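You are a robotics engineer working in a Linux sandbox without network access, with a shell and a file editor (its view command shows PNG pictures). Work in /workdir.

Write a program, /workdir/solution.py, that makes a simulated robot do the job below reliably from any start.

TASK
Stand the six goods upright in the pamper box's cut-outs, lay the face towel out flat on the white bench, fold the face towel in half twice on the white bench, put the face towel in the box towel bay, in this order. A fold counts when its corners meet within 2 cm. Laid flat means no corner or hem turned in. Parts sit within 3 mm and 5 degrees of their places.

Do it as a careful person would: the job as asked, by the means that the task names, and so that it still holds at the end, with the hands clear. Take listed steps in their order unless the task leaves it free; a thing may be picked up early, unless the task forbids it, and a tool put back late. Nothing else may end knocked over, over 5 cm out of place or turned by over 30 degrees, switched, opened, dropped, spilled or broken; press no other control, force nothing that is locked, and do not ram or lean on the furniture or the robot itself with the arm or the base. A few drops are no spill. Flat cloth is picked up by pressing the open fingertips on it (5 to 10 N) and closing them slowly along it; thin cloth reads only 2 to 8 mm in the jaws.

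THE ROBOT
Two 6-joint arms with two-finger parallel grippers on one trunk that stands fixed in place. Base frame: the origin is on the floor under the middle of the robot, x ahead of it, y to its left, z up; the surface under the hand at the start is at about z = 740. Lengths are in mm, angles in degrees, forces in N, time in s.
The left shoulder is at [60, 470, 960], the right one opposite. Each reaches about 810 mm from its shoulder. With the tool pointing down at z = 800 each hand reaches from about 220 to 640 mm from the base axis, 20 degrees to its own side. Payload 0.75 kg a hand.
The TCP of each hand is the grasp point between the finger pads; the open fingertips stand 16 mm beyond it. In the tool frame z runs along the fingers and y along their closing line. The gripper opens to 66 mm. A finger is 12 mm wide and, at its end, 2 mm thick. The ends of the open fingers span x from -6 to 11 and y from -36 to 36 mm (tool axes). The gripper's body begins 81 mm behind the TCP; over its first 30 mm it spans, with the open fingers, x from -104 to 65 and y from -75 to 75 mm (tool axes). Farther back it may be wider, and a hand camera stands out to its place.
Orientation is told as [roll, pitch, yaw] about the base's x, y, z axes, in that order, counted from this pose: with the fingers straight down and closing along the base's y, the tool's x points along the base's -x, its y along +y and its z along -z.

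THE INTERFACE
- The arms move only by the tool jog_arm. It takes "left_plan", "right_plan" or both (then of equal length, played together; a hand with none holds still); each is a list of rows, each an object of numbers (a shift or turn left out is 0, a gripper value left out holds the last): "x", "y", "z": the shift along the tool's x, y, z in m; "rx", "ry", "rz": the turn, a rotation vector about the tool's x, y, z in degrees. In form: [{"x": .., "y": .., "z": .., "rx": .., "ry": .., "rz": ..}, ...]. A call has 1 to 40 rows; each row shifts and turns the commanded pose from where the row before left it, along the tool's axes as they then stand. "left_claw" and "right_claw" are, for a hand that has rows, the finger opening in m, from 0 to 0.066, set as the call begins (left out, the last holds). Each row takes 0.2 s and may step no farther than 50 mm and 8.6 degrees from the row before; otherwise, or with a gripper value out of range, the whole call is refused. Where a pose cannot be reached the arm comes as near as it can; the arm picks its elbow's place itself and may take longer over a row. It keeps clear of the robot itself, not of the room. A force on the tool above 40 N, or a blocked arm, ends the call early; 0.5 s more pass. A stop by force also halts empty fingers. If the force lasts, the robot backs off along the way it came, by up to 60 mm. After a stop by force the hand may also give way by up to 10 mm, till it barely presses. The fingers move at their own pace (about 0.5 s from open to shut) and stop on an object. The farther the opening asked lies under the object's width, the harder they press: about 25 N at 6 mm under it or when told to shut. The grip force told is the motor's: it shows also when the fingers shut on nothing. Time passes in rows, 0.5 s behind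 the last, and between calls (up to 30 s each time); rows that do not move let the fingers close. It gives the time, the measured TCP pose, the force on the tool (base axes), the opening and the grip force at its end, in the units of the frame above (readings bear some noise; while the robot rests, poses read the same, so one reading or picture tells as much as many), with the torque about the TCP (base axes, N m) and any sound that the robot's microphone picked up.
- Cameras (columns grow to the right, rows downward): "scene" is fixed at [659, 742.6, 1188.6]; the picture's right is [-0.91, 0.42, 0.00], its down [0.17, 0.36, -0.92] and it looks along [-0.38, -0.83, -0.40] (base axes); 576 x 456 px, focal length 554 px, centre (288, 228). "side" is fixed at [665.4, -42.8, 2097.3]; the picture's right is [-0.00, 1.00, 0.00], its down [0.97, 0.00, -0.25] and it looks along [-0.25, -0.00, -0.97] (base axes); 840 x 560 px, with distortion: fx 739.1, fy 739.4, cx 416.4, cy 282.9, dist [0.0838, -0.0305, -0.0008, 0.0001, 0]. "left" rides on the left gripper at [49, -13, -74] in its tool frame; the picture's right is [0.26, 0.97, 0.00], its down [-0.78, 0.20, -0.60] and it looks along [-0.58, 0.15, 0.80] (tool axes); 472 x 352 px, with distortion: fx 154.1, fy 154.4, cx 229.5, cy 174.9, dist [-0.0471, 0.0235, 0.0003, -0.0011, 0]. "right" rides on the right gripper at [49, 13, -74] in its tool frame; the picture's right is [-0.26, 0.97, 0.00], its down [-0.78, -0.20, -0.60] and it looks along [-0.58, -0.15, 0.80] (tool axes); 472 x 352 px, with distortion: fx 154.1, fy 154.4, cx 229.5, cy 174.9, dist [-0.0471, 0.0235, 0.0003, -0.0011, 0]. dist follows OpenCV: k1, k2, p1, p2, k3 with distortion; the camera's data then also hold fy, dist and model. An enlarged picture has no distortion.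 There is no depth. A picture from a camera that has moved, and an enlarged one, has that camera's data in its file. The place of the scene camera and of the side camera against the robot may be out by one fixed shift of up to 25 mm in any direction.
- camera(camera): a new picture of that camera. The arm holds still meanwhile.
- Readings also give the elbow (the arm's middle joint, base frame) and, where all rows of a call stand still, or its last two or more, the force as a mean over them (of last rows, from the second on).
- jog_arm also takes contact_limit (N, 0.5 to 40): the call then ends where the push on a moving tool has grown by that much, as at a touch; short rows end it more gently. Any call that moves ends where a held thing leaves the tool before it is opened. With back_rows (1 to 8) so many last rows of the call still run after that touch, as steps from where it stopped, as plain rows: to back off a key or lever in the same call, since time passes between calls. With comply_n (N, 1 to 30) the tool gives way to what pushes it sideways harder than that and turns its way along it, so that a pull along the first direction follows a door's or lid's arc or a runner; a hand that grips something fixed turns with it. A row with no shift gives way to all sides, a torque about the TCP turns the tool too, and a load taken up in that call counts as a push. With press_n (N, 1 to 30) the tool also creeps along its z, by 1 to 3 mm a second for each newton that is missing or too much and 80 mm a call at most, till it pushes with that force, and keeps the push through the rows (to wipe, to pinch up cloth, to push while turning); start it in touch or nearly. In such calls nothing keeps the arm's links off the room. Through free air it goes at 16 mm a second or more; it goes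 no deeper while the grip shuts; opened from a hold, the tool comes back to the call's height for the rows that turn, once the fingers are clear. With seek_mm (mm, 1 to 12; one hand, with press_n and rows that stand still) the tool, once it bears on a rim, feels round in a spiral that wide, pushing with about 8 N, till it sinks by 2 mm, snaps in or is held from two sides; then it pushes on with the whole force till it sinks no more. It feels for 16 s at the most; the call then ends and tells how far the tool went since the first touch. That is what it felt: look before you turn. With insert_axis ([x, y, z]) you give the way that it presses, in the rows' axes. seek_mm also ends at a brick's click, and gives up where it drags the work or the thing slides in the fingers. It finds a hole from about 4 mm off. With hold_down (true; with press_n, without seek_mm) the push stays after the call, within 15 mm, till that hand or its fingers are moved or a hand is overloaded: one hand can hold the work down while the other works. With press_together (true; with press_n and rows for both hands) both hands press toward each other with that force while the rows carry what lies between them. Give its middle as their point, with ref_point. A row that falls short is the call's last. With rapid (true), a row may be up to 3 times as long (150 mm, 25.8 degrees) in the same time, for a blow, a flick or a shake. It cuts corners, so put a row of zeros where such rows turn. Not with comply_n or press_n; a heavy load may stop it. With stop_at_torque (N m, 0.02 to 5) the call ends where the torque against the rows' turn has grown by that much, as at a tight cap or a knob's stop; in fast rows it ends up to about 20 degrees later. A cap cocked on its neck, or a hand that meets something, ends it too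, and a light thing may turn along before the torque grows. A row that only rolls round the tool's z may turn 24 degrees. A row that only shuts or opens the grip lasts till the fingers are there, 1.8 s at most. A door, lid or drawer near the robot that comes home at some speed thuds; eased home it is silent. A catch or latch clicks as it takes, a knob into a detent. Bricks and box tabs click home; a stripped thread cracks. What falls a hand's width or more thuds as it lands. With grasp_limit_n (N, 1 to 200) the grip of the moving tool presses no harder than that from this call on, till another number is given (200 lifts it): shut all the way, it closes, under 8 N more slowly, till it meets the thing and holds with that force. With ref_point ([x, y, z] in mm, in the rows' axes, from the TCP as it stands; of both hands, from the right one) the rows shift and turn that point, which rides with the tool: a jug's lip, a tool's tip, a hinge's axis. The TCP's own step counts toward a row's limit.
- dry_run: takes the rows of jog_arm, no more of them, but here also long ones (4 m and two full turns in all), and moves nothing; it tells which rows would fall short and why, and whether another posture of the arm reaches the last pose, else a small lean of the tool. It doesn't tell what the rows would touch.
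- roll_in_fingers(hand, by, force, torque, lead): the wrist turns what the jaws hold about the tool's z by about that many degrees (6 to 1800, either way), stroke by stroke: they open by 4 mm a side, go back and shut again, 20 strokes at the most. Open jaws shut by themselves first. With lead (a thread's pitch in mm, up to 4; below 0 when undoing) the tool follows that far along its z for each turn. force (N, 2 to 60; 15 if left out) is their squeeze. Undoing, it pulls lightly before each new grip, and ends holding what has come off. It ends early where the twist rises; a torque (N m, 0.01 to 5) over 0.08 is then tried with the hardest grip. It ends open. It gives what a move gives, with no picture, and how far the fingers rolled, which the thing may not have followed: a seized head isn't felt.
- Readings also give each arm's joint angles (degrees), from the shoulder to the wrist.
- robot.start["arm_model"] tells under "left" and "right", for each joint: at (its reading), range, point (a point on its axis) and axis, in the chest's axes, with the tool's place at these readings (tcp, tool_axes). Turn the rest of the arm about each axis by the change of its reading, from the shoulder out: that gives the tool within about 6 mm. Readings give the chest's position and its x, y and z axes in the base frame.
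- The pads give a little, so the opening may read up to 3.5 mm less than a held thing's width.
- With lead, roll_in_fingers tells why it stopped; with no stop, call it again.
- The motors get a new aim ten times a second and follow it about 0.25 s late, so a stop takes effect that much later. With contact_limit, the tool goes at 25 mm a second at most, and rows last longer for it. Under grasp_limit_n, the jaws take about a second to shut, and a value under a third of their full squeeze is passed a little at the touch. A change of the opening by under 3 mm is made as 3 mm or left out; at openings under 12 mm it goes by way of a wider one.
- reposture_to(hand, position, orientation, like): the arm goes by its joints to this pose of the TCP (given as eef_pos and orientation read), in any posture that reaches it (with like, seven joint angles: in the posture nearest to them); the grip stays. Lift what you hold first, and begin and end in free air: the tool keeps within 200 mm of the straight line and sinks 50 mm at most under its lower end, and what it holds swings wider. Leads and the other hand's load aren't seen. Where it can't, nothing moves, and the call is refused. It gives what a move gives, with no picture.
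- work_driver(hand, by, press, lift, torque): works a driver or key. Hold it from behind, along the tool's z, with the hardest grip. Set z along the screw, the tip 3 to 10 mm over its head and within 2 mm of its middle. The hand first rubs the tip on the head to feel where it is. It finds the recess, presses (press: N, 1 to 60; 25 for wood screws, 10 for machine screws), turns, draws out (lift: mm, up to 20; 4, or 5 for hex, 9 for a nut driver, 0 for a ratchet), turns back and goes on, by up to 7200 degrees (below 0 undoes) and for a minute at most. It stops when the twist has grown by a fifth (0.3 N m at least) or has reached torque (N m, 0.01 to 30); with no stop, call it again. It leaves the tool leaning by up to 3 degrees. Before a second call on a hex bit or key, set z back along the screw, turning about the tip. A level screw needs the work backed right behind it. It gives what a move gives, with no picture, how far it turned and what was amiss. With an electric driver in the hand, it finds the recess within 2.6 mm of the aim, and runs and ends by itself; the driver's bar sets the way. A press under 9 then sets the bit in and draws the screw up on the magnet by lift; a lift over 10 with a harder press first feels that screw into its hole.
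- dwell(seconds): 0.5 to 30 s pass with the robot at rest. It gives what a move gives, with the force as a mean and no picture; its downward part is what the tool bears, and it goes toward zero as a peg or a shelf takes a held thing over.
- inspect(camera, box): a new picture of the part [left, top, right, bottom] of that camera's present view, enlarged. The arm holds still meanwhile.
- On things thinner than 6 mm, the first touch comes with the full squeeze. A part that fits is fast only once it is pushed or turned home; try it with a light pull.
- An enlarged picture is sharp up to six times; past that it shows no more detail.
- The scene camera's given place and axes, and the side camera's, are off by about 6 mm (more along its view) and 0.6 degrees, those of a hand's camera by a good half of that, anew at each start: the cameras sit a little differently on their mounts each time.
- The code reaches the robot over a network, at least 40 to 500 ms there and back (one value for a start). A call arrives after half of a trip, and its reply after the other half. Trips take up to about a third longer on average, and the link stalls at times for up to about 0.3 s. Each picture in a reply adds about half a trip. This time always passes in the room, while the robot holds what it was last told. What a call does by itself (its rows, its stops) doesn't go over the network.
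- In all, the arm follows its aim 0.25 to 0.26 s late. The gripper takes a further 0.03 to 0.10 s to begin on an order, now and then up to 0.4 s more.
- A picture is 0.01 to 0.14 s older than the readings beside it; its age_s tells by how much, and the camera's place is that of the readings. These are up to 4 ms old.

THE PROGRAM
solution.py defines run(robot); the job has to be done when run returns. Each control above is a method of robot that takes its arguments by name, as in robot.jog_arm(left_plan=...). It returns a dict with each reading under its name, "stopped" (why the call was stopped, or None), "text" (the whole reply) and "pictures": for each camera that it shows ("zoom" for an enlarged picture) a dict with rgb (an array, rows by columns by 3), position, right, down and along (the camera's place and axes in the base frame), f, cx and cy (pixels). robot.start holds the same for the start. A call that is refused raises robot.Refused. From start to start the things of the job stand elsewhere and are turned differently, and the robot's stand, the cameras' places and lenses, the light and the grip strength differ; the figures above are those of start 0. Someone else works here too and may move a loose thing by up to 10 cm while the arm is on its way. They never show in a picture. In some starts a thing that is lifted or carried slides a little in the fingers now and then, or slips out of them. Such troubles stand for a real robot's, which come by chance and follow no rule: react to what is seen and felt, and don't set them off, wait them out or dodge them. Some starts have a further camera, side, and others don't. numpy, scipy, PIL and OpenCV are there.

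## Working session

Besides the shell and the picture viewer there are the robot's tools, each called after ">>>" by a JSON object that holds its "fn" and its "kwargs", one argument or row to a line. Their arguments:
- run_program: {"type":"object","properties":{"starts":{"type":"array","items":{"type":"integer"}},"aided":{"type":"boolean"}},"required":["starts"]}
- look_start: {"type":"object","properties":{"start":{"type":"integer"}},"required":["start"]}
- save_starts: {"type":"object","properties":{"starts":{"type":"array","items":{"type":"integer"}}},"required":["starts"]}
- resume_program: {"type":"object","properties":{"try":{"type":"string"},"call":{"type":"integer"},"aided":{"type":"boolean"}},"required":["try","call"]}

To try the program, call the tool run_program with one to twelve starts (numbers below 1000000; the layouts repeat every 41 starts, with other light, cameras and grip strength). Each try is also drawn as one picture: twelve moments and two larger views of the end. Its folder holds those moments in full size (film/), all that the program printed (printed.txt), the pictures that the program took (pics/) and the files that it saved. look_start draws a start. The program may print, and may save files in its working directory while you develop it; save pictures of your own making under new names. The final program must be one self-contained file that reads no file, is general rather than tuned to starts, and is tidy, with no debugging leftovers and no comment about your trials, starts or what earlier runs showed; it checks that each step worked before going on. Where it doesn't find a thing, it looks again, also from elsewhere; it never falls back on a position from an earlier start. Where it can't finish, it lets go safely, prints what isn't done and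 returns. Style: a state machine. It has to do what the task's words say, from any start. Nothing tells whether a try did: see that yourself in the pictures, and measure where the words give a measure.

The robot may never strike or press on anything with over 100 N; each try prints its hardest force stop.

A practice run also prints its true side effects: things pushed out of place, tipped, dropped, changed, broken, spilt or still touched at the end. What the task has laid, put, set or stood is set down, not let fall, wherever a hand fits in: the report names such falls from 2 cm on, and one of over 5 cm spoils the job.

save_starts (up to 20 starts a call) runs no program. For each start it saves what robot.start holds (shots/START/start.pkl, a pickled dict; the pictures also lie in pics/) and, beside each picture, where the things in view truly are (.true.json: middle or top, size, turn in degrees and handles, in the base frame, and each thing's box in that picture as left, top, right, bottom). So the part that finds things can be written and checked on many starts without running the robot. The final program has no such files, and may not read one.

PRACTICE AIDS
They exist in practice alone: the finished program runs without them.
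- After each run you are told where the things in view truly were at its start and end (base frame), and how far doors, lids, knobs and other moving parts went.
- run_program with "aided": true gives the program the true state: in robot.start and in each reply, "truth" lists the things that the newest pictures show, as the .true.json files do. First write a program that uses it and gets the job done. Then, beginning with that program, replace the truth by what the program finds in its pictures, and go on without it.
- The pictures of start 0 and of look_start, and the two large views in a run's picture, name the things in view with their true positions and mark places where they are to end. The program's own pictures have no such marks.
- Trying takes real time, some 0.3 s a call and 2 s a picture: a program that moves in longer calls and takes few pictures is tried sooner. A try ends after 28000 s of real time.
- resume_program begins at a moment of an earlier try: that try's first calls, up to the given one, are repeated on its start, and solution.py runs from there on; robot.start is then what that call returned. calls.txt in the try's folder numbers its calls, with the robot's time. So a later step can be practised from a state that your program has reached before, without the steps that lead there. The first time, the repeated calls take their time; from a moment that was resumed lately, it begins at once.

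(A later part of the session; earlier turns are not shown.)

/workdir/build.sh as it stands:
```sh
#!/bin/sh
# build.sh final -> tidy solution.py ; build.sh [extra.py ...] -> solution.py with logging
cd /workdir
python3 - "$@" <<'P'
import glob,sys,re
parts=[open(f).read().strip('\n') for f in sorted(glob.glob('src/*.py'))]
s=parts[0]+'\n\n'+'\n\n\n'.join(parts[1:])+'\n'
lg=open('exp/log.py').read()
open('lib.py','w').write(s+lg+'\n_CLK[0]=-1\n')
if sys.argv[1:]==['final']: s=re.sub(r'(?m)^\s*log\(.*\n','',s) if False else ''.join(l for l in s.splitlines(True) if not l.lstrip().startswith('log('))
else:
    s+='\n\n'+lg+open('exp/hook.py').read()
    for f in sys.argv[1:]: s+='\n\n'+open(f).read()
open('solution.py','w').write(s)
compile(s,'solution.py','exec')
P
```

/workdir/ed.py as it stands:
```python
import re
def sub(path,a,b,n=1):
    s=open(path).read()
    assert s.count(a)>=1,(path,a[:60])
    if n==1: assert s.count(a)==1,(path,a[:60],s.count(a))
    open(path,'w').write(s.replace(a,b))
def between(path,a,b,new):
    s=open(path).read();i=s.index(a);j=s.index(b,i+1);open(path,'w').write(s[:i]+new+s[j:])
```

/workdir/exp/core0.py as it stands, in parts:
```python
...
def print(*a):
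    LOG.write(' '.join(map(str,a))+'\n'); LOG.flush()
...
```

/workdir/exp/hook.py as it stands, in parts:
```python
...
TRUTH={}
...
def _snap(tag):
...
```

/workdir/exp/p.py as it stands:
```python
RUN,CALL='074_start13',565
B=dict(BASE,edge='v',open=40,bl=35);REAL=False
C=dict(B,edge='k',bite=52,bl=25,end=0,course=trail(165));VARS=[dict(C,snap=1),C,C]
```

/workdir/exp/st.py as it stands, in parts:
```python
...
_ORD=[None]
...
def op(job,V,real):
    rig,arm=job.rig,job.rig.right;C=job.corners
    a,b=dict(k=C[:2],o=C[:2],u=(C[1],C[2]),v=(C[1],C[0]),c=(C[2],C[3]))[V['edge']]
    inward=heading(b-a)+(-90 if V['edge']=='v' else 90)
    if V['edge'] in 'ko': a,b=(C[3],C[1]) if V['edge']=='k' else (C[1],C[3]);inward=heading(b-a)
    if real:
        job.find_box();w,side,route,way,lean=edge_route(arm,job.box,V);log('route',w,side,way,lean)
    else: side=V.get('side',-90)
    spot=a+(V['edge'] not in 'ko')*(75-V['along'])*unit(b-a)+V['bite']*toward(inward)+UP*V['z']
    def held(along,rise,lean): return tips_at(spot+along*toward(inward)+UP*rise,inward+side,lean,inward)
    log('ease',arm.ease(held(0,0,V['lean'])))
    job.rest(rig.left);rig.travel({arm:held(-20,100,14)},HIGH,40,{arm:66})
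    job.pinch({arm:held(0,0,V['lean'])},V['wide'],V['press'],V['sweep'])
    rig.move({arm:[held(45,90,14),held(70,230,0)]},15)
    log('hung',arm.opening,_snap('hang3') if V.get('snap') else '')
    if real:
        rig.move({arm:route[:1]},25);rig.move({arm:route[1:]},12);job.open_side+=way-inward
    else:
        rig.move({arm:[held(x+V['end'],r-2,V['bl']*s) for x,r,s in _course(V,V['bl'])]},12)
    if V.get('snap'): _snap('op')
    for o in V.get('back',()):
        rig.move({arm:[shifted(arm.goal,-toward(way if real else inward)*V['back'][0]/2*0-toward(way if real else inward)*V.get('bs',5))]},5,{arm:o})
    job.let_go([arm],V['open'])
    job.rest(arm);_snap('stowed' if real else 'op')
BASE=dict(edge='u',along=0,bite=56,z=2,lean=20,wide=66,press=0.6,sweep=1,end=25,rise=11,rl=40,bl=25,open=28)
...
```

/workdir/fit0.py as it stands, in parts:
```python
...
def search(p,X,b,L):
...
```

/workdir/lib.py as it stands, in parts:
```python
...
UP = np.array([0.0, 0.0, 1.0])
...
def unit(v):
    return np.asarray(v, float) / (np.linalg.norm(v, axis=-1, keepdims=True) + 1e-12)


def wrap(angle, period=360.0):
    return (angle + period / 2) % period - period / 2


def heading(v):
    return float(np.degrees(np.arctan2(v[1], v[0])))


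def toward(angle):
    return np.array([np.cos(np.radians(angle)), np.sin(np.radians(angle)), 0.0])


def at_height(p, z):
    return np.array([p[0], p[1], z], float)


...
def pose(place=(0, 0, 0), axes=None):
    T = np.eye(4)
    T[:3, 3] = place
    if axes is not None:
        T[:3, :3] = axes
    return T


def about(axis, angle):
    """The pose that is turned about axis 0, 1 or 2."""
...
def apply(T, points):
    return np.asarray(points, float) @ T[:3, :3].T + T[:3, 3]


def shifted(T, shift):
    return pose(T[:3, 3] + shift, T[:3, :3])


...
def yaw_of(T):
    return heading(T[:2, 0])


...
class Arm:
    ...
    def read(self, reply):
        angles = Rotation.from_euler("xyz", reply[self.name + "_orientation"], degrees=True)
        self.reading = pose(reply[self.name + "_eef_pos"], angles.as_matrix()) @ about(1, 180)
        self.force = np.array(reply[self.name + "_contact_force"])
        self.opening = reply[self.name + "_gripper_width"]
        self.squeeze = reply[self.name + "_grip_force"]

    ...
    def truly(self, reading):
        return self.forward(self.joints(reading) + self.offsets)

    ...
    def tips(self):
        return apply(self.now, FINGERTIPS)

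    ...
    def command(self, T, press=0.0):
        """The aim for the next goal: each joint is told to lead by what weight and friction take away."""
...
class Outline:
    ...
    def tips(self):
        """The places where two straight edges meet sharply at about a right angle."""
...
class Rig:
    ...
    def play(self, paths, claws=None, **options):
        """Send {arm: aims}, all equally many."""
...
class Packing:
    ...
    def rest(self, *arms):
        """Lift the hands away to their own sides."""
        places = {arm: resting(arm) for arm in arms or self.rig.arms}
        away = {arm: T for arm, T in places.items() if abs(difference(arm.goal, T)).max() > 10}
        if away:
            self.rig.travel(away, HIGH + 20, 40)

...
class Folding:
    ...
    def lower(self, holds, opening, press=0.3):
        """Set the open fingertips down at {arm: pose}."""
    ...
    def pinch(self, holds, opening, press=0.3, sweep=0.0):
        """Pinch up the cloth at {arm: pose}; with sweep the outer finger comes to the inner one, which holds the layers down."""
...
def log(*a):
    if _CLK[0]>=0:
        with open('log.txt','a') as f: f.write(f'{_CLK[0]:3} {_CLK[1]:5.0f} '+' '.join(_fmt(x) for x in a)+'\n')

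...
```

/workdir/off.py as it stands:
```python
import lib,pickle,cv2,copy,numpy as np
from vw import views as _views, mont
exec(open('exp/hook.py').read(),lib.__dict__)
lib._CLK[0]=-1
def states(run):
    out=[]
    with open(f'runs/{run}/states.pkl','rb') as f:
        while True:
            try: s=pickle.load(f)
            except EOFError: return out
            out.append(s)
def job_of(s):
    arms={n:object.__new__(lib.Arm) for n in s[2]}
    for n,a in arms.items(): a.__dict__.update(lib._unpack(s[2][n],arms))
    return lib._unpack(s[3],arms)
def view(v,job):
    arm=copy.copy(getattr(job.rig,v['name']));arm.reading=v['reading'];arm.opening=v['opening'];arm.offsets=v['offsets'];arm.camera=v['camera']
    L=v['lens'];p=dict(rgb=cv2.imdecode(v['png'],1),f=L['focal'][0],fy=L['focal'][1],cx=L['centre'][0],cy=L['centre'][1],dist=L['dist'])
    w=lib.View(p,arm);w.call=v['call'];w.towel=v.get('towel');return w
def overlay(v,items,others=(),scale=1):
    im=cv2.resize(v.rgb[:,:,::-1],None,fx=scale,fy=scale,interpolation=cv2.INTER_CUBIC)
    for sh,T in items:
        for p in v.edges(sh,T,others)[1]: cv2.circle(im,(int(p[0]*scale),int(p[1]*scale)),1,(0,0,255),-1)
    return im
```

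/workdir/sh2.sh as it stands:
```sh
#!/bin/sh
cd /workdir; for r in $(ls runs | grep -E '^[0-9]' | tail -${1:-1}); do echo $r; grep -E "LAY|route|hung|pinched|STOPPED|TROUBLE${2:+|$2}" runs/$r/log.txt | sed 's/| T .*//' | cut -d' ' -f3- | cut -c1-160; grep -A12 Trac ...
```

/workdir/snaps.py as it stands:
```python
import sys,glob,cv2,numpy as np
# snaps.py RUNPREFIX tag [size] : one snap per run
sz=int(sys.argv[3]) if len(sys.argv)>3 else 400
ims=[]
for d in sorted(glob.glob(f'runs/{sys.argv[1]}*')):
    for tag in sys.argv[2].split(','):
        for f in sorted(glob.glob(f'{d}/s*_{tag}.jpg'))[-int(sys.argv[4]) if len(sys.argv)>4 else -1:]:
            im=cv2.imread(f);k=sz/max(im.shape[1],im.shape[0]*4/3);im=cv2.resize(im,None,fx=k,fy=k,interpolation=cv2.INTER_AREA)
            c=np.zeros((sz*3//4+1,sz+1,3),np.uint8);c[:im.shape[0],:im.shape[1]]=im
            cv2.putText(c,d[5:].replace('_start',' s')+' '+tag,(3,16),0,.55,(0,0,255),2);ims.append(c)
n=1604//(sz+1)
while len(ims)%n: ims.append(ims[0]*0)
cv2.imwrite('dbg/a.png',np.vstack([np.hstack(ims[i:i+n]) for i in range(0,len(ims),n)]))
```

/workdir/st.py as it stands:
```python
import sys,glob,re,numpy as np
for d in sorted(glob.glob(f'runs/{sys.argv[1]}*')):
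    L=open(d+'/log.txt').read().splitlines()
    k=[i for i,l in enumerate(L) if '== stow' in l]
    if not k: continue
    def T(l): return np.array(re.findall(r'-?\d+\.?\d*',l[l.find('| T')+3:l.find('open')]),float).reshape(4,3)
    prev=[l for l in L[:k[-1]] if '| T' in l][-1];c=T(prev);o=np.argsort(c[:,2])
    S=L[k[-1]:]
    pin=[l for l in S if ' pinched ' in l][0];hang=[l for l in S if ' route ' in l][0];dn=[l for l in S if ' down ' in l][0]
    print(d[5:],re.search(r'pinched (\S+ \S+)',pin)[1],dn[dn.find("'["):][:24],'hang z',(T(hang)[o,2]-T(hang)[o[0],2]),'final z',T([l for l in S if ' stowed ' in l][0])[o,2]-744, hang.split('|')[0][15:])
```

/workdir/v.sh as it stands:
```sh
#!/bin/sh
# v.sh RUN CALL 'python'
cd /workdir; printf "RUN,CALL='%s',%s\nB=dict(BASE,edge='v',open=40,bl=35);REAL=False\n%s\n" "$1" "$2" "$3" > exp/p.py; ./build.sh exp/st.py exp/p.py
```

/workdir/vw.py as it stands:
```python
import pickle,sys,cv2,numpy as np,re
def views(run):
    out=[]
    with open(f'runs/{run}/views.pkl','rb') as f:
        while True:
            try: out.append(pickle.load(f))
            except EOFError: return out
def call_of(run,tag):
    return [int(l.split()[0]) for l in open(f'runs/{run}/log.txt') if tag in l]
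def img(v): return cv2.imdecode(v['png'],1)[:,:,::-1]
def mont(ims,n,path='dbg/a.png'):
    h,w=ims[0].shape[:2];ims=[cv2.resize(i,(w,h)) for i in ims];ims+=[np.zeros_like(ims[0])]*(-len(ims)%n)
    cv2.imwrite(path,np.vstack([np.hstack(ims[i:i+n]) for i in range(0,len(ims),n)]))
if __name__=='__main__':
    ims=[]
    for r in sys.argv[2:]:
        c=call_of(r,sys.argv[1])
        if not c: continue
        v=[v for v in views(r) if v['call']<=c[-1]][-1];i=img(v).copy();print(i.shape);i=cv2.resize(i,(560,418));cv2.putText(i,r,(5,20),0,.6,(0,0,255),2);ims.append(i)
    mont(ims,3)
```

```bash
cd /workdir && cat > lat.py <<'E'
import sys,glob,re,numpy as np,ast
from scipy.spatial.transform import Rotation
# tips in the hand's frame (lateral toward +u side, along outward, up) at each call of the stow
def corners(l):
    m=re.search(r'T (\[\[.*\]\])',l);return np.array(ast.literal_eval(m[1].replace(' ',',')),float)
import off,lib
for d in sorted(sum([glob.glob(f'runs/{a}*') for a in sys.argv[1:]],[])):
    L=open(d+'/log.txt').read().splitlines()
    idx=[i for i,l in enumerate(L) if '== stow' in l]
    if not idx: continue
    S=[s for s in off.states(d[5:]) if s[1]=='stow'][-1];job=off.job_of(S);arm=job.rig.right
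    rep={int(m[1]):m[2] for m in re.finditer(r'(?s)--(\d+) (.*?)(?=\n--\d|\Z)',open(d+'/replies.txt').read())}
    def hand(call):
        while 'right_eef_pos' not in rep[call]: call-=1
        g=lambda k:ast.literal_eval(re.search(k+r': (\[.*\])',rep[call])[1])
        return arm.truly(lib.pose(g('right_eef_pos'),Rotation.from_euler('xyz',g('right_orientation'),degrees=True).as_matrix())@lib.about(1,180))
    order=None;print(d[5:],'box',round(lib.yaw_of(job.box)))
    side=[int(l.split()[3]) for l in L[idx[-1]:] if ' route ' in l][0]
    for l in L[idx[-1]:]:
        w=l.split()
        if 'before stow' in l: order=[int(k) for k in re.findall(r'(\d):\[',l)]
        if w[2] in('down',) or (w[2]=='jaws' and len(w)>3): print('   ',' '.join(w[2:])[:70])
        if w[2] in('pinched','route','released','stowed') and '| T' in l:
            if w[2]!='stowed': H=hand(int(w[0]));tip=lib.apply(H,lib.FINGERTIPS);lat=lib.unit(lib.at_height(H[:3,0],0))*(-1 if side<0 else 1)*-1;out=np.cross(lat,lib.UP)
            c=corners(l)[order]-tip
            print('  ',w[2].ljust(9),' | '.join('%3.0f %3.0f %3.0f'%(p@lat,p@out,p[2]) for p in c),' tilt',round(float(np.degrees(H[2,0])),1),'z',round(tip[2]-740),side)
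        if w[2]=='stowed': break
E
python3 lat.py 069
```

```text
069_start0 box -105
    down ('right', '[0.68 -1.8 -1.73]', '[-1.1 -3.0 11.5]')
    jaws [40.8] [5.28 -21.26 5.61]
    jaws [18.6] [7.29 -9.15 5.2]
    jaws [8.6] [9.82 1.18 5.86]
    jaws [8.6] [9.91 1.39 5.86]
   pinched    12  -5   3 |   1 -10  19 |   4  -9  22 |   6  -6  27  tilt 0.8 z 8 90
   route      12  -2   4 |   2  -2  21 |   5   0  23 |   7   4  27  tilt 0.1 z 232 90
   released   11  -6   3 |   2 -16  15 |  -2 -18  20 |  -3 -17  26  tilt -0.8 z 34 90
   stowed      4 -43 -21 |   1 -49 -12 |  -7 -38   2 |  -7 -36   7  tilt -0.8 z 34 90
069_start13 box 85
    down ('right', '[-0.98 -1.09 -1.94]', '[-0.3 -0.8 10.0]')
    jaws [43.4] [2.31 -26.01 5.14]
    jaws [18.6] [3.63 -7.55 4.81]
    jaws [8.7] [6.76 3.36 5.58]
    jaws [8.7] [6.85 3.45 5.57]
   pinched    10  -9   2 |   4 -12  13 |  -5 -18  26 |   8 -10  25  tilt -0.5 z 8 -90
   route      10  -6   5 |   4  -6  16 |  -5  -6  31 |   8  -0  27  tilt 0.0 z 231 -90
   released   15  -5   2 |   8 -11  10 |  -1 -21  21 |  14 -15  24  tilt 0.1 z 35 -90
   stowed    -10 -41 -25 |   4 -45 -22 |  -7 -51 -12 |  13 -47  -1  tilt 0.1 z 35 -90
069_start17 box -91
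    down ('right', '[-2.07 -1.38 -2.06]', '[-3.9 -3.8 12.4]')
    jaws [43.2] [1.63 -24.29 5.49]
    jaws [19.4] [3.34 -7.97 4.55]
    jaws [9.0] [5.77 1.62 5.39]
    jaws [9.0] [5.77 1.72 5.39]
   pinched     1  -7   1 |  -9 -15  23 | -10 -12  30 |  -8  -7  22  tilt 0.5 z 7 90
   route       1  -3   2 |  -9  -4  26 | -10   1  31 |  -8   3  22  tilt 0.0 z 232 90
   released   11  -1   1 |   2 -15  17 |  -3 -16  25 |  -4  -8  21  tilt -0.6 z 37 90
   stowed     17 -54 -30 |   2 -51  -7 |  -2 -42   3 |   5 -33   6  tilt -0.6 z 37 90
069_start18 box -111
    down ('right', '[-1.11 0.82 -2.07]', '[0.3 -1.6 14.1]')
    jaws [43.0] [3.21 -19.46 5.32]
    jaws [19.8] [5.18 -7.29 4.48]
    jaws [9.0] [7.24 2.54 5.1]
    jaws [9.0] [7.34 2.64 5.1]
   pinched     4  -5   3 |  -5  -8  11 |  -2 -10  15 |   2  -7  28  tilt 0.4 z 7 90
   route       4  -3   5 |  -5  -3  14 |  -2  -3  18 |   2   3  29  tilt 0.1 z 231 90
   released    3  -5   1 |  -6 -10   8 |  -4 -15  13 | -10 -17  25  tilt -0.5 z 38 90
   stowed     24 -48 -18 |   2 -45 -13 |   4 -60 -10 |  10 -48   3  tilt -0.5 z 38 90
069_start21 box 99
    down ('right', '[-2.71 -1.32 -1.26]', '[-6.9 -6.2 12.6]')
    jaws [43.6] [1.67 -19.58 6.39]
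    jaws [18.8] [3.81 -8.17 5.4]
    jaws [8.0] [6.97 1.5 6.18]
    jaws [8.0] [7.05 1.7 6.27]
   pinched    12  -7   3 |   6 -10  11 |   0 -12  13 |   6  -9  25  tilt -0.5 z 8 -90
   route      11  -6   4 |   4  -7  13 |  -1  -7  15 |   4  -1  25  tilt -0.9 z 236 -90
   released   17  -1   1 |  12  -9   9 |   5 -11  12 |  12 -13  23  tilt -0.3 z 34 -90
   stowed      7 -38 -27 |   2 -43 -21 |   8 -51 -21 |  18 -45  -7  tilt -0.3 z 34 -90
069_start23 box -65
    down ('right', '[-3.78 -0.77 -0.58]', '[-6.1 -7.0 18.3]')
    jaws [42.9] [-0.27 -31.02 7.09]
    jaws [18.3] [4.64 -6.93 8.11]
    jaws [8.6] [6.75 2.87 7.89]
    jaws [8.6] [6.88 2.96 7.87]
   pinched     0  -6   0 |  -5 -11  12 |  -4 -18  30 |  -3  -8  23  tilt -0.9 z 10 -90
   route      -0  -5   1 |  -5  -5  15 |  -5  -6  34 |  -3   1  24  tilt -1.1 z 240 -90
   released    1  -3  -1 |  -3 -12   9 |  -4 -26  25 |  -3 -15  22  tilt -1.3 z 37 -90
   stowed     -7 -43 -30 | -17 -54 -23 | -10 -52 -18 |   1 -41  -8  tilt -1.3 z 37 -90
069_start28 box -75
    down ('right', '[-2.23 -3.3 -1.42]', '[-6.5 -6.8 15.6]')
    jaws [43.4] [1.32 -17.33 6.03]
    jaws [17.6] [2.51 -6.76 4.51]
    jaws [9.4] [4.24 3.04 4.93]
    jaws [9.4] [4.34 3.14 4.93]
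   pinched     6  -3   0 |   8 -10  18 |  14  -7  31 |   3 -16  32  tilt -0.2 z 7 -90
   route       4  -5   2 |   5  -5  21 |  11   2  32 |   1  -5  37  tilt -0.0 z 232 -90
   released    6  -5  -4 |   8 -17  11 |  12 -21  26 |   3 -28  24  tilt -0.2 z 35 -90
   stowed    -10 -60 -28 |  -7 -61 -16 |  14 -51  -3 |  -3 -59  -8  tilt -0.2 z 35 -90
```

```bash
cd /workdir && python3 - <<'E'
from ed import *
sub('exp/st.py',"    job.pinch({arm:held(0,0,V['lean'])},V['wide'],V['press'],V['sweep'])","""    T=held(0,0,V['lean']);out=-toward(inward);sl=np.sin(np.radians(V['lean']));cl=np.cos(np.radians(V['lean']))
    def opened(share): return shifted(T,(V['sweep']*out*cl+UP*sl)*share*V['wide']/2+UP*V.get('up',0)*(1-share))
    job.lower({arm:opened(1)},V['wide'],V['press']);F=[]
    for share in V.get('steps',(0.65,0.3,0,0)):
        with suppress(Stopped): rig.play({arm:[arm.command(opened(share),V['press'])]*3},{arm:V['wide']*share})
        F.append((round(np.linalg.norm(arm.force)),round(arm.tips[2]-740)))
    c=np.array(TRUTH['towel']['own_corners'])
    log('pinched',arm.opening,F)""")
E
./v.sh 069_start13 527 "VARS=[dict(B,along=-25,bite=48,bl=30,up=4)]"
```

```text
(no output)
```

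>>> {"fn": "resume_program", "kwargs": {
  "try": "069_start13",
  "call": 527,
  "aided": true
}}

```text
start 13: the program ran to its end; ended at 1119 s after 17 calls; force stops 0; side effects: none; picture: runs/079_start13/film.png
truly, at the start (base frame, mm): pamper box middle [531.0, 68.0, 760.0], turned 85.0 degrees; lip balm middle [506.0, -162.0, 773.0], turned 18.0 degrees; guest soap middle [274.0, -308.0, 764.0], turned -120.0 degrees; salts tube middle [539.0, -88.0, 784.0], turned 143.0 degrees; butter tin middle [316.0, -111.0, 761.0], turned -117.0 degrees; bath oil bottle middle [363.0, -351.0, 781.0], turned 132.0 degrees; beeswax candle middle [416.0, -214.0, 764.0], turned -9.0 degrees; face towel middle [411.0, 322.0, 761.0], its own corners [[479.0, 340.0, 766.0], [436.0, 266.0, 743.0], [495.0, 301.0, 743.0], [310.0, 424.0, 743.0]], 26% lying open; white bench top [540.0, 110.0, 740.0], turned -90.0 degrees; box towel bay top [596.0, 62.0, 744.0], turned 85.0 degrees
truly, at the end (base frame, mm): pamper box middle [383.0, -410.0, 760.0], turned 84.0 degrees; lip balm middle [311.0, -469.0, 787.0], turned 43.0 degrees; guest soap middle [318.0, -405.0, 778.0], turned -95.0 degrees; salts tube middle [326.0, -338.0, 798.0], turned -154.0 degrees; butter tin middle [250.0, -457.0, 775.0], turned -129.0 degrees; bath oil bottle middle [257.0, -396.0, 795.0], turned 174.0 degrees; beeswax candle middle [264.0, -335.0, 778.0], turned -36.0 degrees; face towel middle [363.0, -53.0, 758.0], its own corners [[305.0, -139.0, 768.0], [355.0, -135.0, 773.0], [358.0, -146.0, 755.0], [318.0, -127.0, 752.0]], 24% lying open; white bench top [540.0, 110.0, 740.0], turned -90.0 degrees; box towel bay top [448.0, -417.0, 744.0], turned 84.0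 degrees
```

```bash
cd /workdir; ./v.sh 069_start13 527 "VARS=[dict(B,along=0,bite=48,bl=30,up=4)]"
```

```text
(no output)
```

>>> {"fn": "resume_program", "kwargs": {
  "try": "069_start13",
  "call": 527,
  "aided": true
}}

```text
start 13: the program ran to its end; ended at 1119 s after 17 calls; force stops 0; side effects: none; picture: runs/080_start13/film.png
truly, at the start (base frame, mm): pamper box middle [531.0, 68.0, 760.0], turned 85.0 degrees; lip balm middle [506.0, -162.0, 773.0], turned 18.0 degrees; guest soap middle [274.0, -308.0, 764.0], turned -120.0 degrees; salts tube middle [539.0, -88.0, 784.0], turned 143.0 degrees; butter tin middle [316.0, -111.0, 761.0], turned -117.0 degrees; bath oil bottle middle [363.0, -351.0, 781.0], turned 132.0 degrees; beeswax candle middle [416.0, -214.0, 764.0], turned -9.0 degrees; face towel middle [411.0, 322.0, 761.0], its own corners [[479.0, 340.0, 766.0], [436.0, 266.0, 743.0], [495.0, 301.0, 743.0], [310.0, 424.0, 743.0]], 26% lying open; white bench top [540.0, 110.0, 740.0], turned -90.0 degrees; box towel bay top [596.0, 62.0, 744.0], turned 85.0 degrees
truly, at the end (base frame, mm): pamper box middle [383.0, -410.0, 760.0], turned 84.0 degrees; lip balm middle [311.0, -469.0, 787.0], turned 43.0 degrees; guest soap middle [318.0, -405.0, 778.0], turned -95.0 degrees; salts tube middle [326.0, -338.0, 798.0], turned -154.0 degrees; butter tin middle [250.0, -457.0, 775.0], turned -129.0 degrees; bath oil bottle middle [257.0, -396.0, 795.0], turned 174.0 degrees; beeswax candle middle [264.0, -335.0, 778.0], turned -36.0 degrees; face towel middle [373.0, -71.0, 755.0], its own corners [[363.0, -171.0, 755.0], [382.0, -156.0, 766.0], [398.0, -164.0, 751.0], [380.0, -171.0, 753.0]],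 27% lying open; white bench top [540.0, 110.0, 740.0], turned -90.0 degrees; box towel bay top [448.0, -417.0, 744.0], turned 84.0 degrees
```

```bash
cd /workdir && ./v.sh 069_start13 527 "VARS=[dict(B,along=30,bite=48,bl=30,up=4)]"
```

```text
(no output)
```

>>> {"fn": "resume_program", "kwargs": {
  "try": "069_start13",
  "call": 527,
  "aided": true
}}

```text
start 13: the program ran to its end; ended at 1115 s after 17 calls; force stops 0; side effects: none; picture: runs/081_start13/film.png
truly, at the start (base frame, mm): pamper box middle [531.0, 68.0, 760.0], turned 85.0 degrees; lip balm middle [506.0, -162.0, 773.0], turned 18.0 degrees; guest soap middle [274.0, -308.0, 764.0], turned -120.0 degrees; salts tube middle [539.0, -88.0, 784.0], turned 143.0 degrees; butter tin middle [316.0, -111.0, 761.0], turned -117.0 degrees; bath oil bottle middle [363.0, -351.0, 781.0], turned 132.0 degrees; beeswax candle middle [416.0, -214.0, 764.0], turned -9.0 degrees; face towel middle [411.0, 322.0, 761.0], its own corners [[479.0, 340.0, 766.0], [436.0, 266.0, 743.0], [495.0, 301.0, 743.0], [310.0, 424.0, 743.0]], 26% lying open; white bench top [540.0, 110.0, 740.0], turned -90.0 degrees; box towel bay top [596.0, 62.0, 744.0], turned 85.0 degrees
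truly, at the end (base frame, mm): pamper box middle [383.0, -410.0, 760.0], turned 84.0 degrees; lip balm middle [311.0, -469.0, 787.0], turned 43.0 degrees; guest soap middle [318.0, -405.0, 778.0], turned -95.0 degrees; salts tube middle [326.0, -338.0, 798.0], turned -154.0 degrees; butter tin middle [250.0, -457.0, 775.0], turned -129.0 degrees; bath oil bottle middle [257.0, -396.0, 795.0], turned 174.0 degrees; beeswax candle middle [264.0, -335.0, 778.0], turned -36.0 degrees; face towel middle [399.0, -77.0, 756.0], its own corners [[418.0, -163.0, 746.0], [408.0, -159.0, 773.0], [425.0, -168.0, 762.0], [418.0, -168.0, 753.0]], 25% lying open; white bench top [540.0, 110.0, 740.0], turned -90.0 degrees; box towel bay top [448.0, -417.0, 744.0], turned 84.0 degrees
```

```bash
cd /workdir && ./sh2.sh 3; python3 snaps.py '0{79,80,81}' op 400 4 2>/dev/null || python3 snaps.py '0[78][901]_start13' op 400 1
```

```text
079_start13
1083 LAY start  -3,  6   1,  2  10, -3  -9, -6 (19.2) z [3.0 11.0 21.0 25.0]
1098 pinched 8.40 [[14.0 7.0] [11.0 8.0] [12.0 9.0] [11.0 9.0]]
1102 hung 8.40 
1119 LAY 0 -20, 21 -18,  4  24, -9  14,-15 (53.5) z [28.0 12.0 15.0 33.0]
080_start13
1083 LAY start  -3,  6   1,  2  10, -3  -9, -6 (19.2) z [3.0 11.0 21.0 25.0]
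1097 pinched 8.40 [[20.0 7.0] [12.0 7.0] [13.0 9.0] [13.0 9.0]]
1101 hung 8.40 
1118 LAY 0  -9, 16   3,  5  12,-13  -5, -8 (35.7) z [15.0 13.0 11.0 26.0]
081_start13
1083 LAY start  -3,  6   1,  2  10, -3  -9, -6 (19.2) z [3.0 11.0 21.0 25.0]
1098 pinched 8.70 [[5.0 8.0] [10.0 8.0] [15.0 8.0] [14.0 9.0]]
1102 hung 8.10 
1115 LAY 0  -0, -2   3,  2   8, -3 -11,  2 (19.2) z [6.0 13.0 22.0 33.0]
```

```bash
cd /workdir && python3 - <<'E'
from ed import *
sub('exp/st.py',"    log('hung',arm.opening,","    c=(np.array(TRUTH['towel']['own_corners'])[_ORD[0]]-arm.tips)@np.array([toward(job.open_side),out,UP]).T;m=(np.array(TRUTH['towel']['middle'])-arm.tips)@np.array([toward(job.open_side),out,UP]).T\n    log('hung',arm.opening,' | '.join('%3.0f %3.0f %3.0f'%tuple(p) for p in [*c,m]),")
sub('exp/st.py',"    job.rest(arm);_snap('stowed' if real else 'op')","""    if not real: c=np.array(TRUTH['towel']['own_corners']).mean(0);m=np.array(TRUTH['towel']['middle']);log('LAY turned',wrap(heading(c-m)-job.open_side+45),'corner',(c-spot)@toward(job.open_side),(c-spot)@out)
    job.rest(arm);_snap('stowed' if real else 'op')""")
sub('exp/st.py',"    c=np.array(TRUTH['towel']['own_corners'])\n    log('pinched'","    log('pinched'")
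E
python3 -c "
import pickle;d=pickle.load(open('/workdir/runs/069_start13/views.pkl','rb'));print(d['towel'])"; ./v.sh 069_start13 527 "VARS=[dict(B,along=35,bite=54,bl=30,up=4,snap=1)]"
```

```text
{'name': 'face towel', 'centre': [411.0, 322.0, 761.0], 'corners': [[495.0, 301.0, 743.0], [362.0, 438.0, 758.0], [310.0, 424.0, 743.0], [403.0, 211.0, 750.0]], 'top_z': 795.0, 'own_corners': [[479.0, 340.0, 766.0], [436.0, 266.0, 743.0], [495.0, 301.0, 743.0], [310.0, 424.0, 743.0]], 'lies_open': 0.26}
```

```bash
cd /workdir && sed -i "s/\['middle'\]/['centre']/g" exp/st.py && ./v.sh 069_start13 527 "VARS=[dict(B,along=35,bite=54,bl=30,up=4,snap=1)]"
```

```text
(no output)
```

>>> {"fn": "resume_program", "kwargs": {
  "try": "069_start13",
  "call": 527,
  "aided": true
}}

```text
start 13: the program ran to its end; ended at 1115 s after 19 calls; force stops 0; side effects: none; picture: runs/082_start13/film.png
truly, at the start (base frame, mm): pamper box middle [531.0, 68.0, 760.0], turned 85.0 degrees; lip balm middle [506.0, -162.0, 773.0], turned 18.0 degrees; guest soap middle [274.0, -308.0, 764.0], turned -120.0 degrees; salts tube middle [539.0, -88.0, 784.0], turned 143.0 degrees; butter tin middle [316.0, -111.0, 761.0], turned -117.0 degrees; bath oil bottle middle [363.0, -351.0, 781.0], turned 132.0 degrees; beeswax candle middle [416.0, -214.0, 764.0], turned -9.0 degrees; face towel middle [411.0, 322.0, 761.0], its own corners [[479.0, 340.0, 766.0], [436.0, 266.0, 743.0], [495.0, 301.0, 743.0], [310.0, 424.0, 743.0]], 26% lying open; white bench top [540.0, 110.0, 740.0], turned -90.0 degrees; box towel bay top [596.0, 62.0, 744.0], turned 85.0 degrees
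truly, at the end (base frame, mm): pamper box middle [383.0, -410.0, 760.0], turned 84.0 degrees; lip balm middle [311.0, -469.0, 787.0], turned 43.0 degrees; guest soap middle [318.0, -405.0, 778.0], turned -95.0 degrees; salts tube middle [326.0, -338.0, 798.0], turned -154.0 degrees; butter tin middle [250.0, -457.0, 775.0], turned -129.0 degrees; bath oil bottle middle [257.0, -396.0, 795.0], turned 174.0 degrees; beeswax candle middle [264.0, -335.0, 778.0], turned -36.0 degrees; face towel middle [397.0, -69.0, 756.0], its own corners [[412.0, -152.0, 743.0], [388.0, -151.0, 767.0], [402.0, -164.0, 758.0], [397.0, -158.0, 744.0]], 24% lying open; white bench top [540.0, 110.0, 740.0], turned -90.0 degrees; box towel bay top [448.0, -417.0, 744.0], turned 84.0 degrees
```

```bash
cd /workdir && ./v.sh 069_start13 527 "VARS=[dict(B,along=48,bite=50,bl=30,up=4,snap=1)]"
```

```text
(no output)
```

>>> {"fn": "resume_program", "kwargs": {
  "try": "069_start13",
  "call": 527,
  "aided": true
}}

```text
start 13: the program ran to its end; ended at 1115 s after 19 calls; force stops 0; side effects: none; picture: runs/083_start13/film.png
truly, at the start (base frame, mm): pamper box middle [531.0, 68.0, 760.0], turned 85.0 degrees; lip balm middle [506.0, -162.0, 773.0], turned 18.0 degrees; guest soap middle [274.0, -308.0, 764.0], turned -120.0 degrees; salts tube middle [539.0, -88.0, 784.0], turned 143.0 degrees; butter tin middle [316.0, -111.0, 761.0], turned -117.0 degrees; bath oil bottle middle [363.0, -351.0, 781.0], turned 132.0 degrees; beeswax candle middle [416.0, -214.0, 764.0], turned -9.0 degrees; face towel middle [411.0, 322.0, 761.0], its own corners [[479.0, 340.0, 766.0], [436.0, 266.0, 743.0], [495.0, 301.0, 743.0], [310.0, 424.0, 743.0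]], 26% lying open; white bench top [540.0, 110.0, 740.0], turned -90.0 degrees; box towel bay top [596.0, 62.0, 744.0], turned 85.0 degrees
truly, at the end (base frame, mm): pamper box middle [383.0, -410.0, 760.0], turned 84.0 degrees; lip balm middle [311.0, -469.0, 787.0], turned 43.0 degrees; guest soap middle [318.0, -405.0, 778.0], turned -95.0 degrees; salts tube middle [326.0, -338.0, 798.0], turned -154.0 degrees; butter tin middle [250.0, -457.0, 775.0], turned -129.0 degrees; bath oil bottle middle [257.0, -396.0, 795.0], turned 174.0 degrees; beeswax candle middle [264.0, -335.0, 778.0], turned -36.0 degrees; face towel middle [405.0, -71.0, 759.0], its own corners [[375.0, -150.0, 743.0], [382.0, -146.0, 768.0], [391.0, -159.0, 752.0], [383.0, -154.0, 749.0]], 22% lying open; white bench top [540.0, 110.0, 740.0], turned -90.0 degrees; box towel bay top [448.0, -417.0, 744.0], turned 84.0 degrees
```

```bash
cd /workdir && ./sh2.sh 2; python3 snaps.py '08[23]' hang3,op 530 2
```

```text
082_start13
1083 LAY start  -3,  6   1,  2  10, -3  -9, -6 (19.2) z [3.0 11.0 21.0 25.0]
1098 pinched 11.20 [[9.0 7.0] [12.0 8.0] [17.0 11.0] [16.0 11.0]]
1102 hung 10.80  25  12   0 |  28  17  10 |  38   4  36 |  19  -1  38 | -23   4 -43 
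1111 LAY turned -0.98 corner 38.07 40.09
1114 LAY 0   6,-11  -1,  3   7,  4 -12,  4 (24.0) z [3.0 4.0 18.0 27.0]
083_start13
1083 LAY start  -3,  6   1,  2  10, -3  -9, -6 (19.2) z [3.0 11.0 21.0 25.0]
1098 pinched 11.20 [[9.0 8.0] [10.0 8.0] [11.0 11.0] [11.0 11.0]]
1102 hung 10.20  12   8   0 |  19  11  21 |  24   1  30 |   8  -0  30 | -24   8 -54 
1111 LAY turned -18.10 corner 10.07 45.49
1114 LAY 0  -7,  4   1,  1  11, -1  -5, -4 (18.4) z [3.0 9.0 12.0 28.0]
```

View /workdir/dbg/a.png

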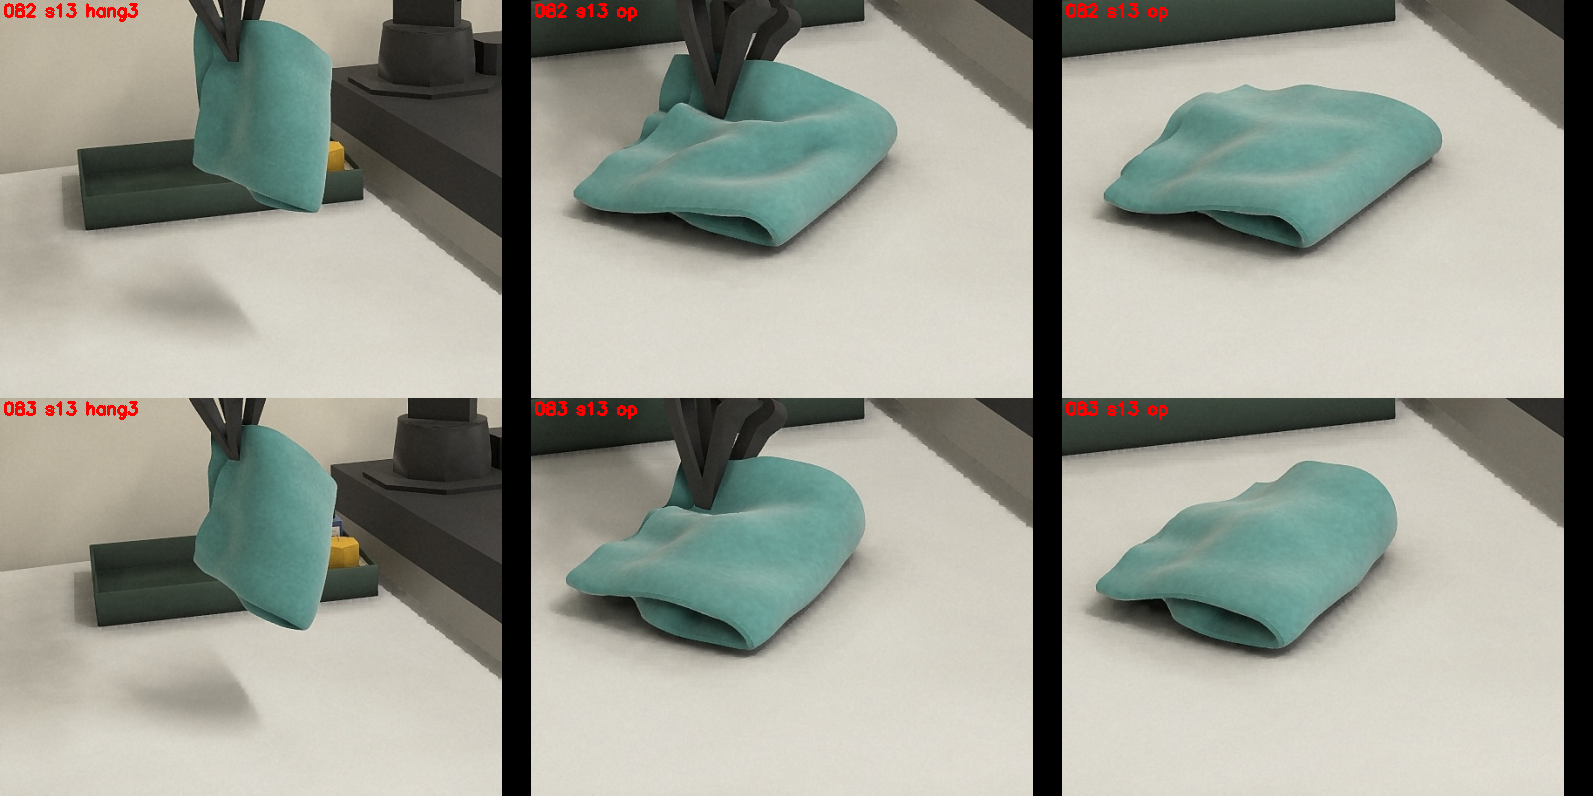

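```bash
cd /workdir && ./v.sh 069_start13 527 "O=dict(B,edge='o',bite=58,bl=35,up=2,end=0,open=28,course=lambda e,lean:[(185,230,0),(170,160,0),(120,125,.3),(62,80,.7),(20,42,1),(0,30,1)]);VARS=[dict(O,snap=1),O,O,O]"
```

```text
(no output)
```

>>> {"fn": "resume_program", "kwargs": {
  "try": "069_start13",
  "call": 527,
  "aided": true
}}

```text
start 13: the program ran to its end; ended at 1244 s after 82 calls; force stops 0; side effects: none; picture: runs/084_start13/film.png
truly, at the start (base frame, mm): pamper box middle [531.0, 68.0, 760.0], turned 85.0 degrees; lip balm middle [506.0, -162.0, 773.0], turned 18.0 degrees; guest soap middle [274.0, -308.0, 764.0], turned -120.0 degrees; salts tube middle [539.0, -88.0, 784.0], turned 143.0 degrees; butter tin middle [316.0, -111.0, 761.0], turned -117.0 degrees; bath oil bottle middle [363.0, -351.0, 781.0], turned 132.0 degrees; beeswax candle middle [416.0, -214.0, 764.0], turned -9.0 degrees; face towel middle [411.0, 322.0, 761.0], its own corners [[479.0, 340.0, 766.0], [436.0, 266.0, 743.0], [495.0, 301.0, 743.0], [310.0, 424.0, 743.0]], 26% lying open; white bench top [540.0, 110.0, 740.0], turned -90.0 degrees; box towel bay top [596.0, 62.0, 744.0], turned 85.0 degrees
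truly, at the end (base frame, mm): pamper box middle [383.0, -410.0, 760.0], turned 84.0 degrees; lip balm middle [311.0, -469.0, 787.0], turned 43.0 degrees; guest soap middle [318.0, -405.0, 778.0], turned -95.0 degrees; salts tube middle [326.0, -338.0, 798.0], turned -154.0 degrees; butter tin middle [250.0, -457.0, 775.0], turned -129.0 degrees; bath oil bottle middle [257.0, -396.0, 795.0], turned 174.0 degrees; beeswax candle middle [264.0, -335.0, 778.0], turned -36.0 degrees; face towel middle [368.0, -15.0, 755.0], its own corners [[390.0, -92.0, 744.0], [391.0, -108.0, 762.0], [409.0, -107.0, 754.0], [401.0, -108.0, 744.0]], 27% lying open; white bench top [540.0, 110.0, 740.0], turned -90.0 degrees; box towel bay top [448.0, -417.0, 744.0], turned 84.0 degrees
```

```bash
cd /workdir && ./sh2.sh 1; python3 snaps.py '084' hang3,op 530 5
```

```text
084_start13
1083 LAY start  -3,  6   1,  2  10, -3  -9, -6 (19.2) z [3.0 11.0 21.0 25.0]
1096 pinched 8.70 [[10.0 7.0] [14.0 7.0] [15.0 8.0] [15.0 8.0]]
1100 hung 8.10  -3   6   4 |   1   6   9 |   8   6  33 |  -7  -1  27 |   0   2 -69 
1112 LAY turned 0.98 corner 19.46 31.53
1115 LAY 0  -6, -2   3,  0  11, -2  -8,  3 (19.2) z [8.0 16.0 28.0 33.0]
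1141 pinched 9.00 [[12.0 9.0] [15.0 11.0] [19.0 11.0] [18.0 11.0]]
1146 hung 8.10  -7  11  14 |  -4   8  17 |   7   3  38 | -10  -1  39 |  -8   2 -60 
1157 LAY turned -2.40 corner 22.43 45.63
1160 LAY 1  -6,  0   4,  3  10, -5  -8,  2 (19.6) z [3.0 7.0 17.0 26.0]
1183 pinched 8.70 [[11.0 7.0] [12.0 8.0] [15.0 8.0] [14.0 8.0]]
1187 hung 8.40  -3   7   7 |   2   7   6 |   8   5  33 |  -8  -0  38 |  -5   4 -65 
1199 LAY turned 3.29 corner 22.82 38.48
1202 LAY 2 -11, -4   5,  4  10, -4  -5,  4 (20.8) z [3.0 5.0 16.0 25.0]
1225 pinched 8.10 [[14.0 8.0] [13.0 8.0] [16.0 9.0] [16.0 9.0]]
1229 hung 7.80  -3   6   5 |   2   6   4 |  11   5  28 |  -5   0  37 |  -6   4 -66 
1240 LAY turned 3.99 corner 22.20 34.97
1244 LAY 3 -13, -6   5,  2  11, -3  -4,  7 (24.2) z [4.0 4.0 14.0 22.0]
```

View /workdir/dbg/a.png

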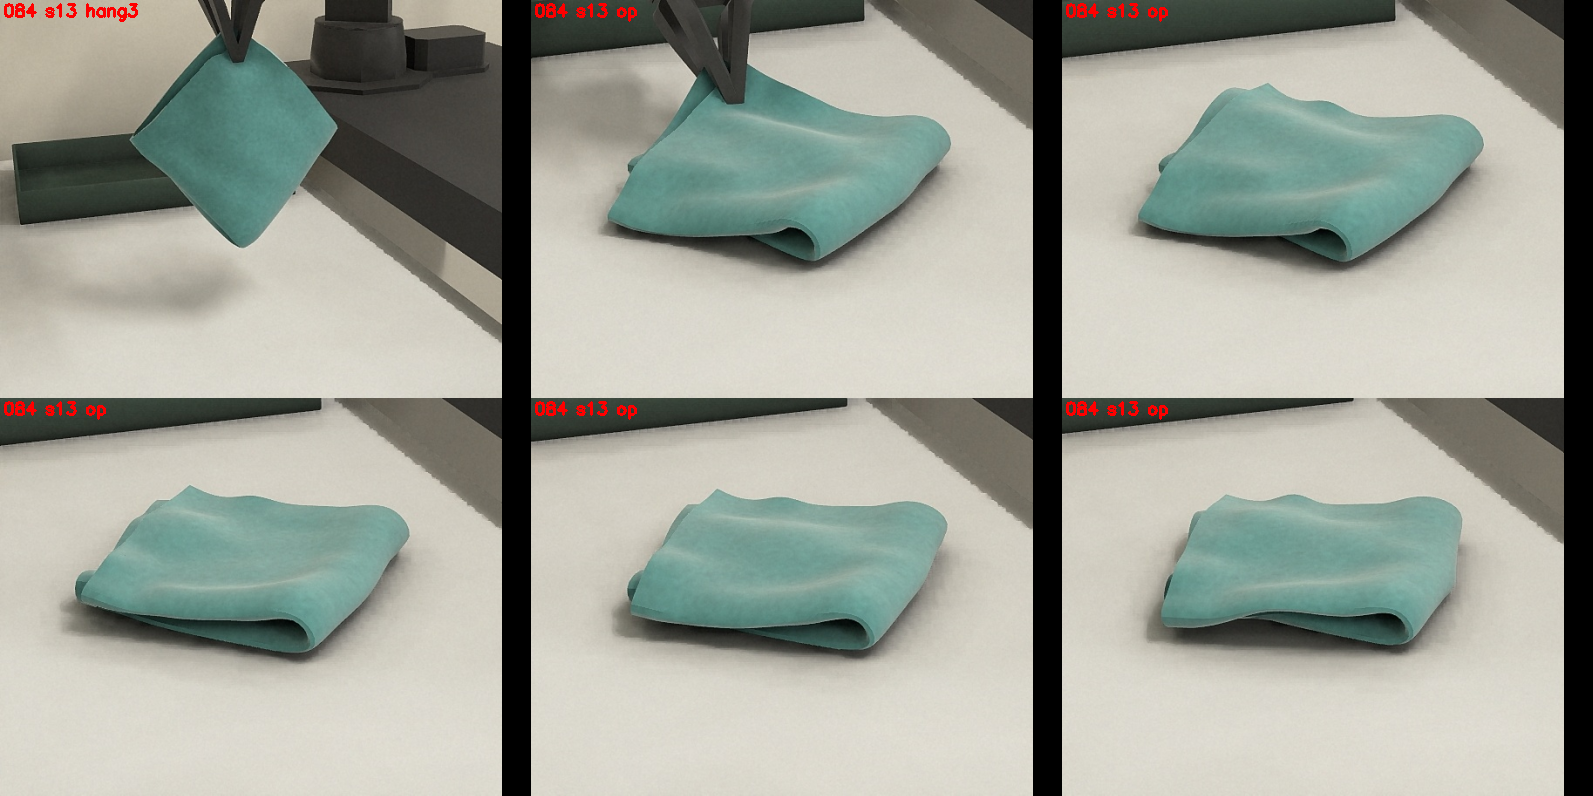

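```bash
cd /workdir && for s in 0 13 17 18 21 23 28 30; do echo s$s; awk '/before 1/{b=""} {b=b"\n"$0} /fold2/{print b; exit}' runs/069_start$s/log.txt | grep -E "before 1|pinched|bite|over|fold2|corner|STOPPED" | sed 's/| T .*top [0-9.]*//' | cut -c12-170; done
```

```text
s0
efore 1 ERR(right,left) [-3.14 15.5] [-11.55 4.44]
inched [[4.3 25.0] [3.0 24.9]] 
ite [22.78 -26.14] [26.65 28.02]
orner left 2 [566.2 116.71 740.0] [5.78 9.14 0.0]
orner right 1 [589.68 -27.49 740.0] [-0.51 5.58 0.0]
ver [-24.34 -15.63 31.75] [-25.75 16.5 28.31] 
old2 8  SPREAD 12.2 2:[0.0 0.0] 3:[8.0 7.0] 0:[4.0 8.0] 1:[-1.0 12.0] z [ 3. 15. 20. 24.]
s13
efore 1 ERR(right,left) [-5.81 9.81] [-4.46 4.6]
inched [[3.7 31.6] [4.0 29.3]] 
ite [21.37 -25.88] [27.33 28.26]
orner left 2 [560.25 113.13 740.0] [0.53 8.07 0.0]
orner right 1 [583.9 -36.12 740.0] [-0.18 1.51 0.0]
ver [-27.06 -18.26 33.08] [-26.32 19.47 28.6] 
old2 8  SPREAD 17.0 0:[0.0 0.0] 3:[4.0 5.0] 2:[11.0 10.0] 1:[-6.0 12.0] z [ 3. 11. 21. 26.]
s17
efore 1 ERR(right,left) [16.01 10.61] [-4.44 6.42]
inched [[4.1 33.2] [2.3 32.9]] 
ite [23.3 -26.68] [25.52 25.73]
orner left 2 [565.72 106.79 740.0] [1.13 2.63 0.0]
orner right 1 [577.64 -35.44 740.0] [-4.82 3.37 0.0]
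ver [-29.17 -17.56 29.48] [-26.52 19.51 30.47] 
old2 8  SPREAD 18.4 3:[0.0 0.0] 0:[6.0 4.0] 1:[6.0 9.0] 2:[-5.0 18.0] z [ 4. 14. 19. 23.]
s18
efore 1 ERR(right,left) [-1.82 12.23] [-6.48 5.65]
inched [[3.5 22.5] [4.6 22.1]] 
ite [23.12 -27.72] [26.72 27.64]
orner left 2 [564.82 110.08 740.0] [-0.57 4.82 0.0]
orner right 1 [589.47 -40.92 740.0] [-0.88 -3.69 0.0]
ver [-25.92 -16.54 30.16] [-24.19 19.42 31.54] 
old2 8  SPREAD 16.6 3:[0.0 0.0] 0:[6.0 6.0] 1:[11.0 -2.0] 2:[-2.0 8.0] z [ 4.  8. 16. 25.]
s21
efore 1 ERR(right,left) [0.69 6.97] [-5.68 3.58]
TOPPED stopped in row 3 (right hand): the force on the tool passed its limit at 40 N (the readings are from after the stop); the commanded pose is now the meas
inched [[3.5 23.6] [4.1 23.8]] 
ite [25.54 -26.26] [29.44 30.23]
orner left 2 [560.82 101.65 740.0] [-1.01 -1.36 0.0]
orner right 1 [578.01 -43.03 740.0] [-0.44 0.58 0.0]
ver [-22.68 -17.07 39.96] [-21.84 19.21 41.03] 
old2 16  SPREAD 19.1 3:[0.0 0.0] 0:[4.0 6.0] 1:[19.0 0.0] 2:[5.0 6.0] z [ 3. 10. 15. 22.]
s23
efore 1 ERR(right,left) [2.93 9.77] [-3.7 3.36]
inched [[5.5 5.0] [3.9 32.9]] 
ite [23.05 -26.55] [26.86 29.49]
orner left 2 [568.13 107.1 740.0] [2.65 1.95 0.0]
orner right 1 [582.75 -35.3 740.0] [-5.09 5.14 0.0]
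ver [-25.9 -17.88 30.11] [-25.78 17.94 29.87] 
old2 8  SPREAD 18.0 3:[0.0 0.0] 0:[3.0 4.0] 1:[11.0 -0.0] 2:[-3.0 11.0] z [ 4. 13. 21. 25.]
s28
efore 1 ERR(right,left) [-6.94 8.93] [-2.23 -1.74]
inched [[3.8 32.8] [5.8 5.4]] 
ite [21.31 -26.0] [25.9 26.85]
orner left 2 [560.78 109.93 740.0] [-5.26 6.38 0.0]
orner right 1 [593.97 -37.49 740.0] [4.17 -1.78 0.0]
ver [-26.93 -15.35 30.9] [-26.09 17.8 28.4] 
old2 8  SPREAD 15.1 0:[0.0 0.0] 3:[-1.0 3.0] 1:[-13.0 6.0] 2:[1.0 2.0] z [ 3. 18. 26. 27.]
s30
efore 1 ERR(right,left) [-2.54 10.47] [-7.49 4.11]
inched [[3.5 33.2] [2.6 18.0]] 
ite [24.2 -25.34] [24.19 27.33]
orner left 2 [567.03 115.27 740.0] [9.25 1.4 0.0]
orner right 1 [586.66 -30.46 740.0] [4.66 -1.8 0.0]
ver [-25.84 -16.66 29.33] [-26.74 17.67 28.1] 
old2 8  ERR(right,left) [6.51 3.11] [-0.71 2.12]
```

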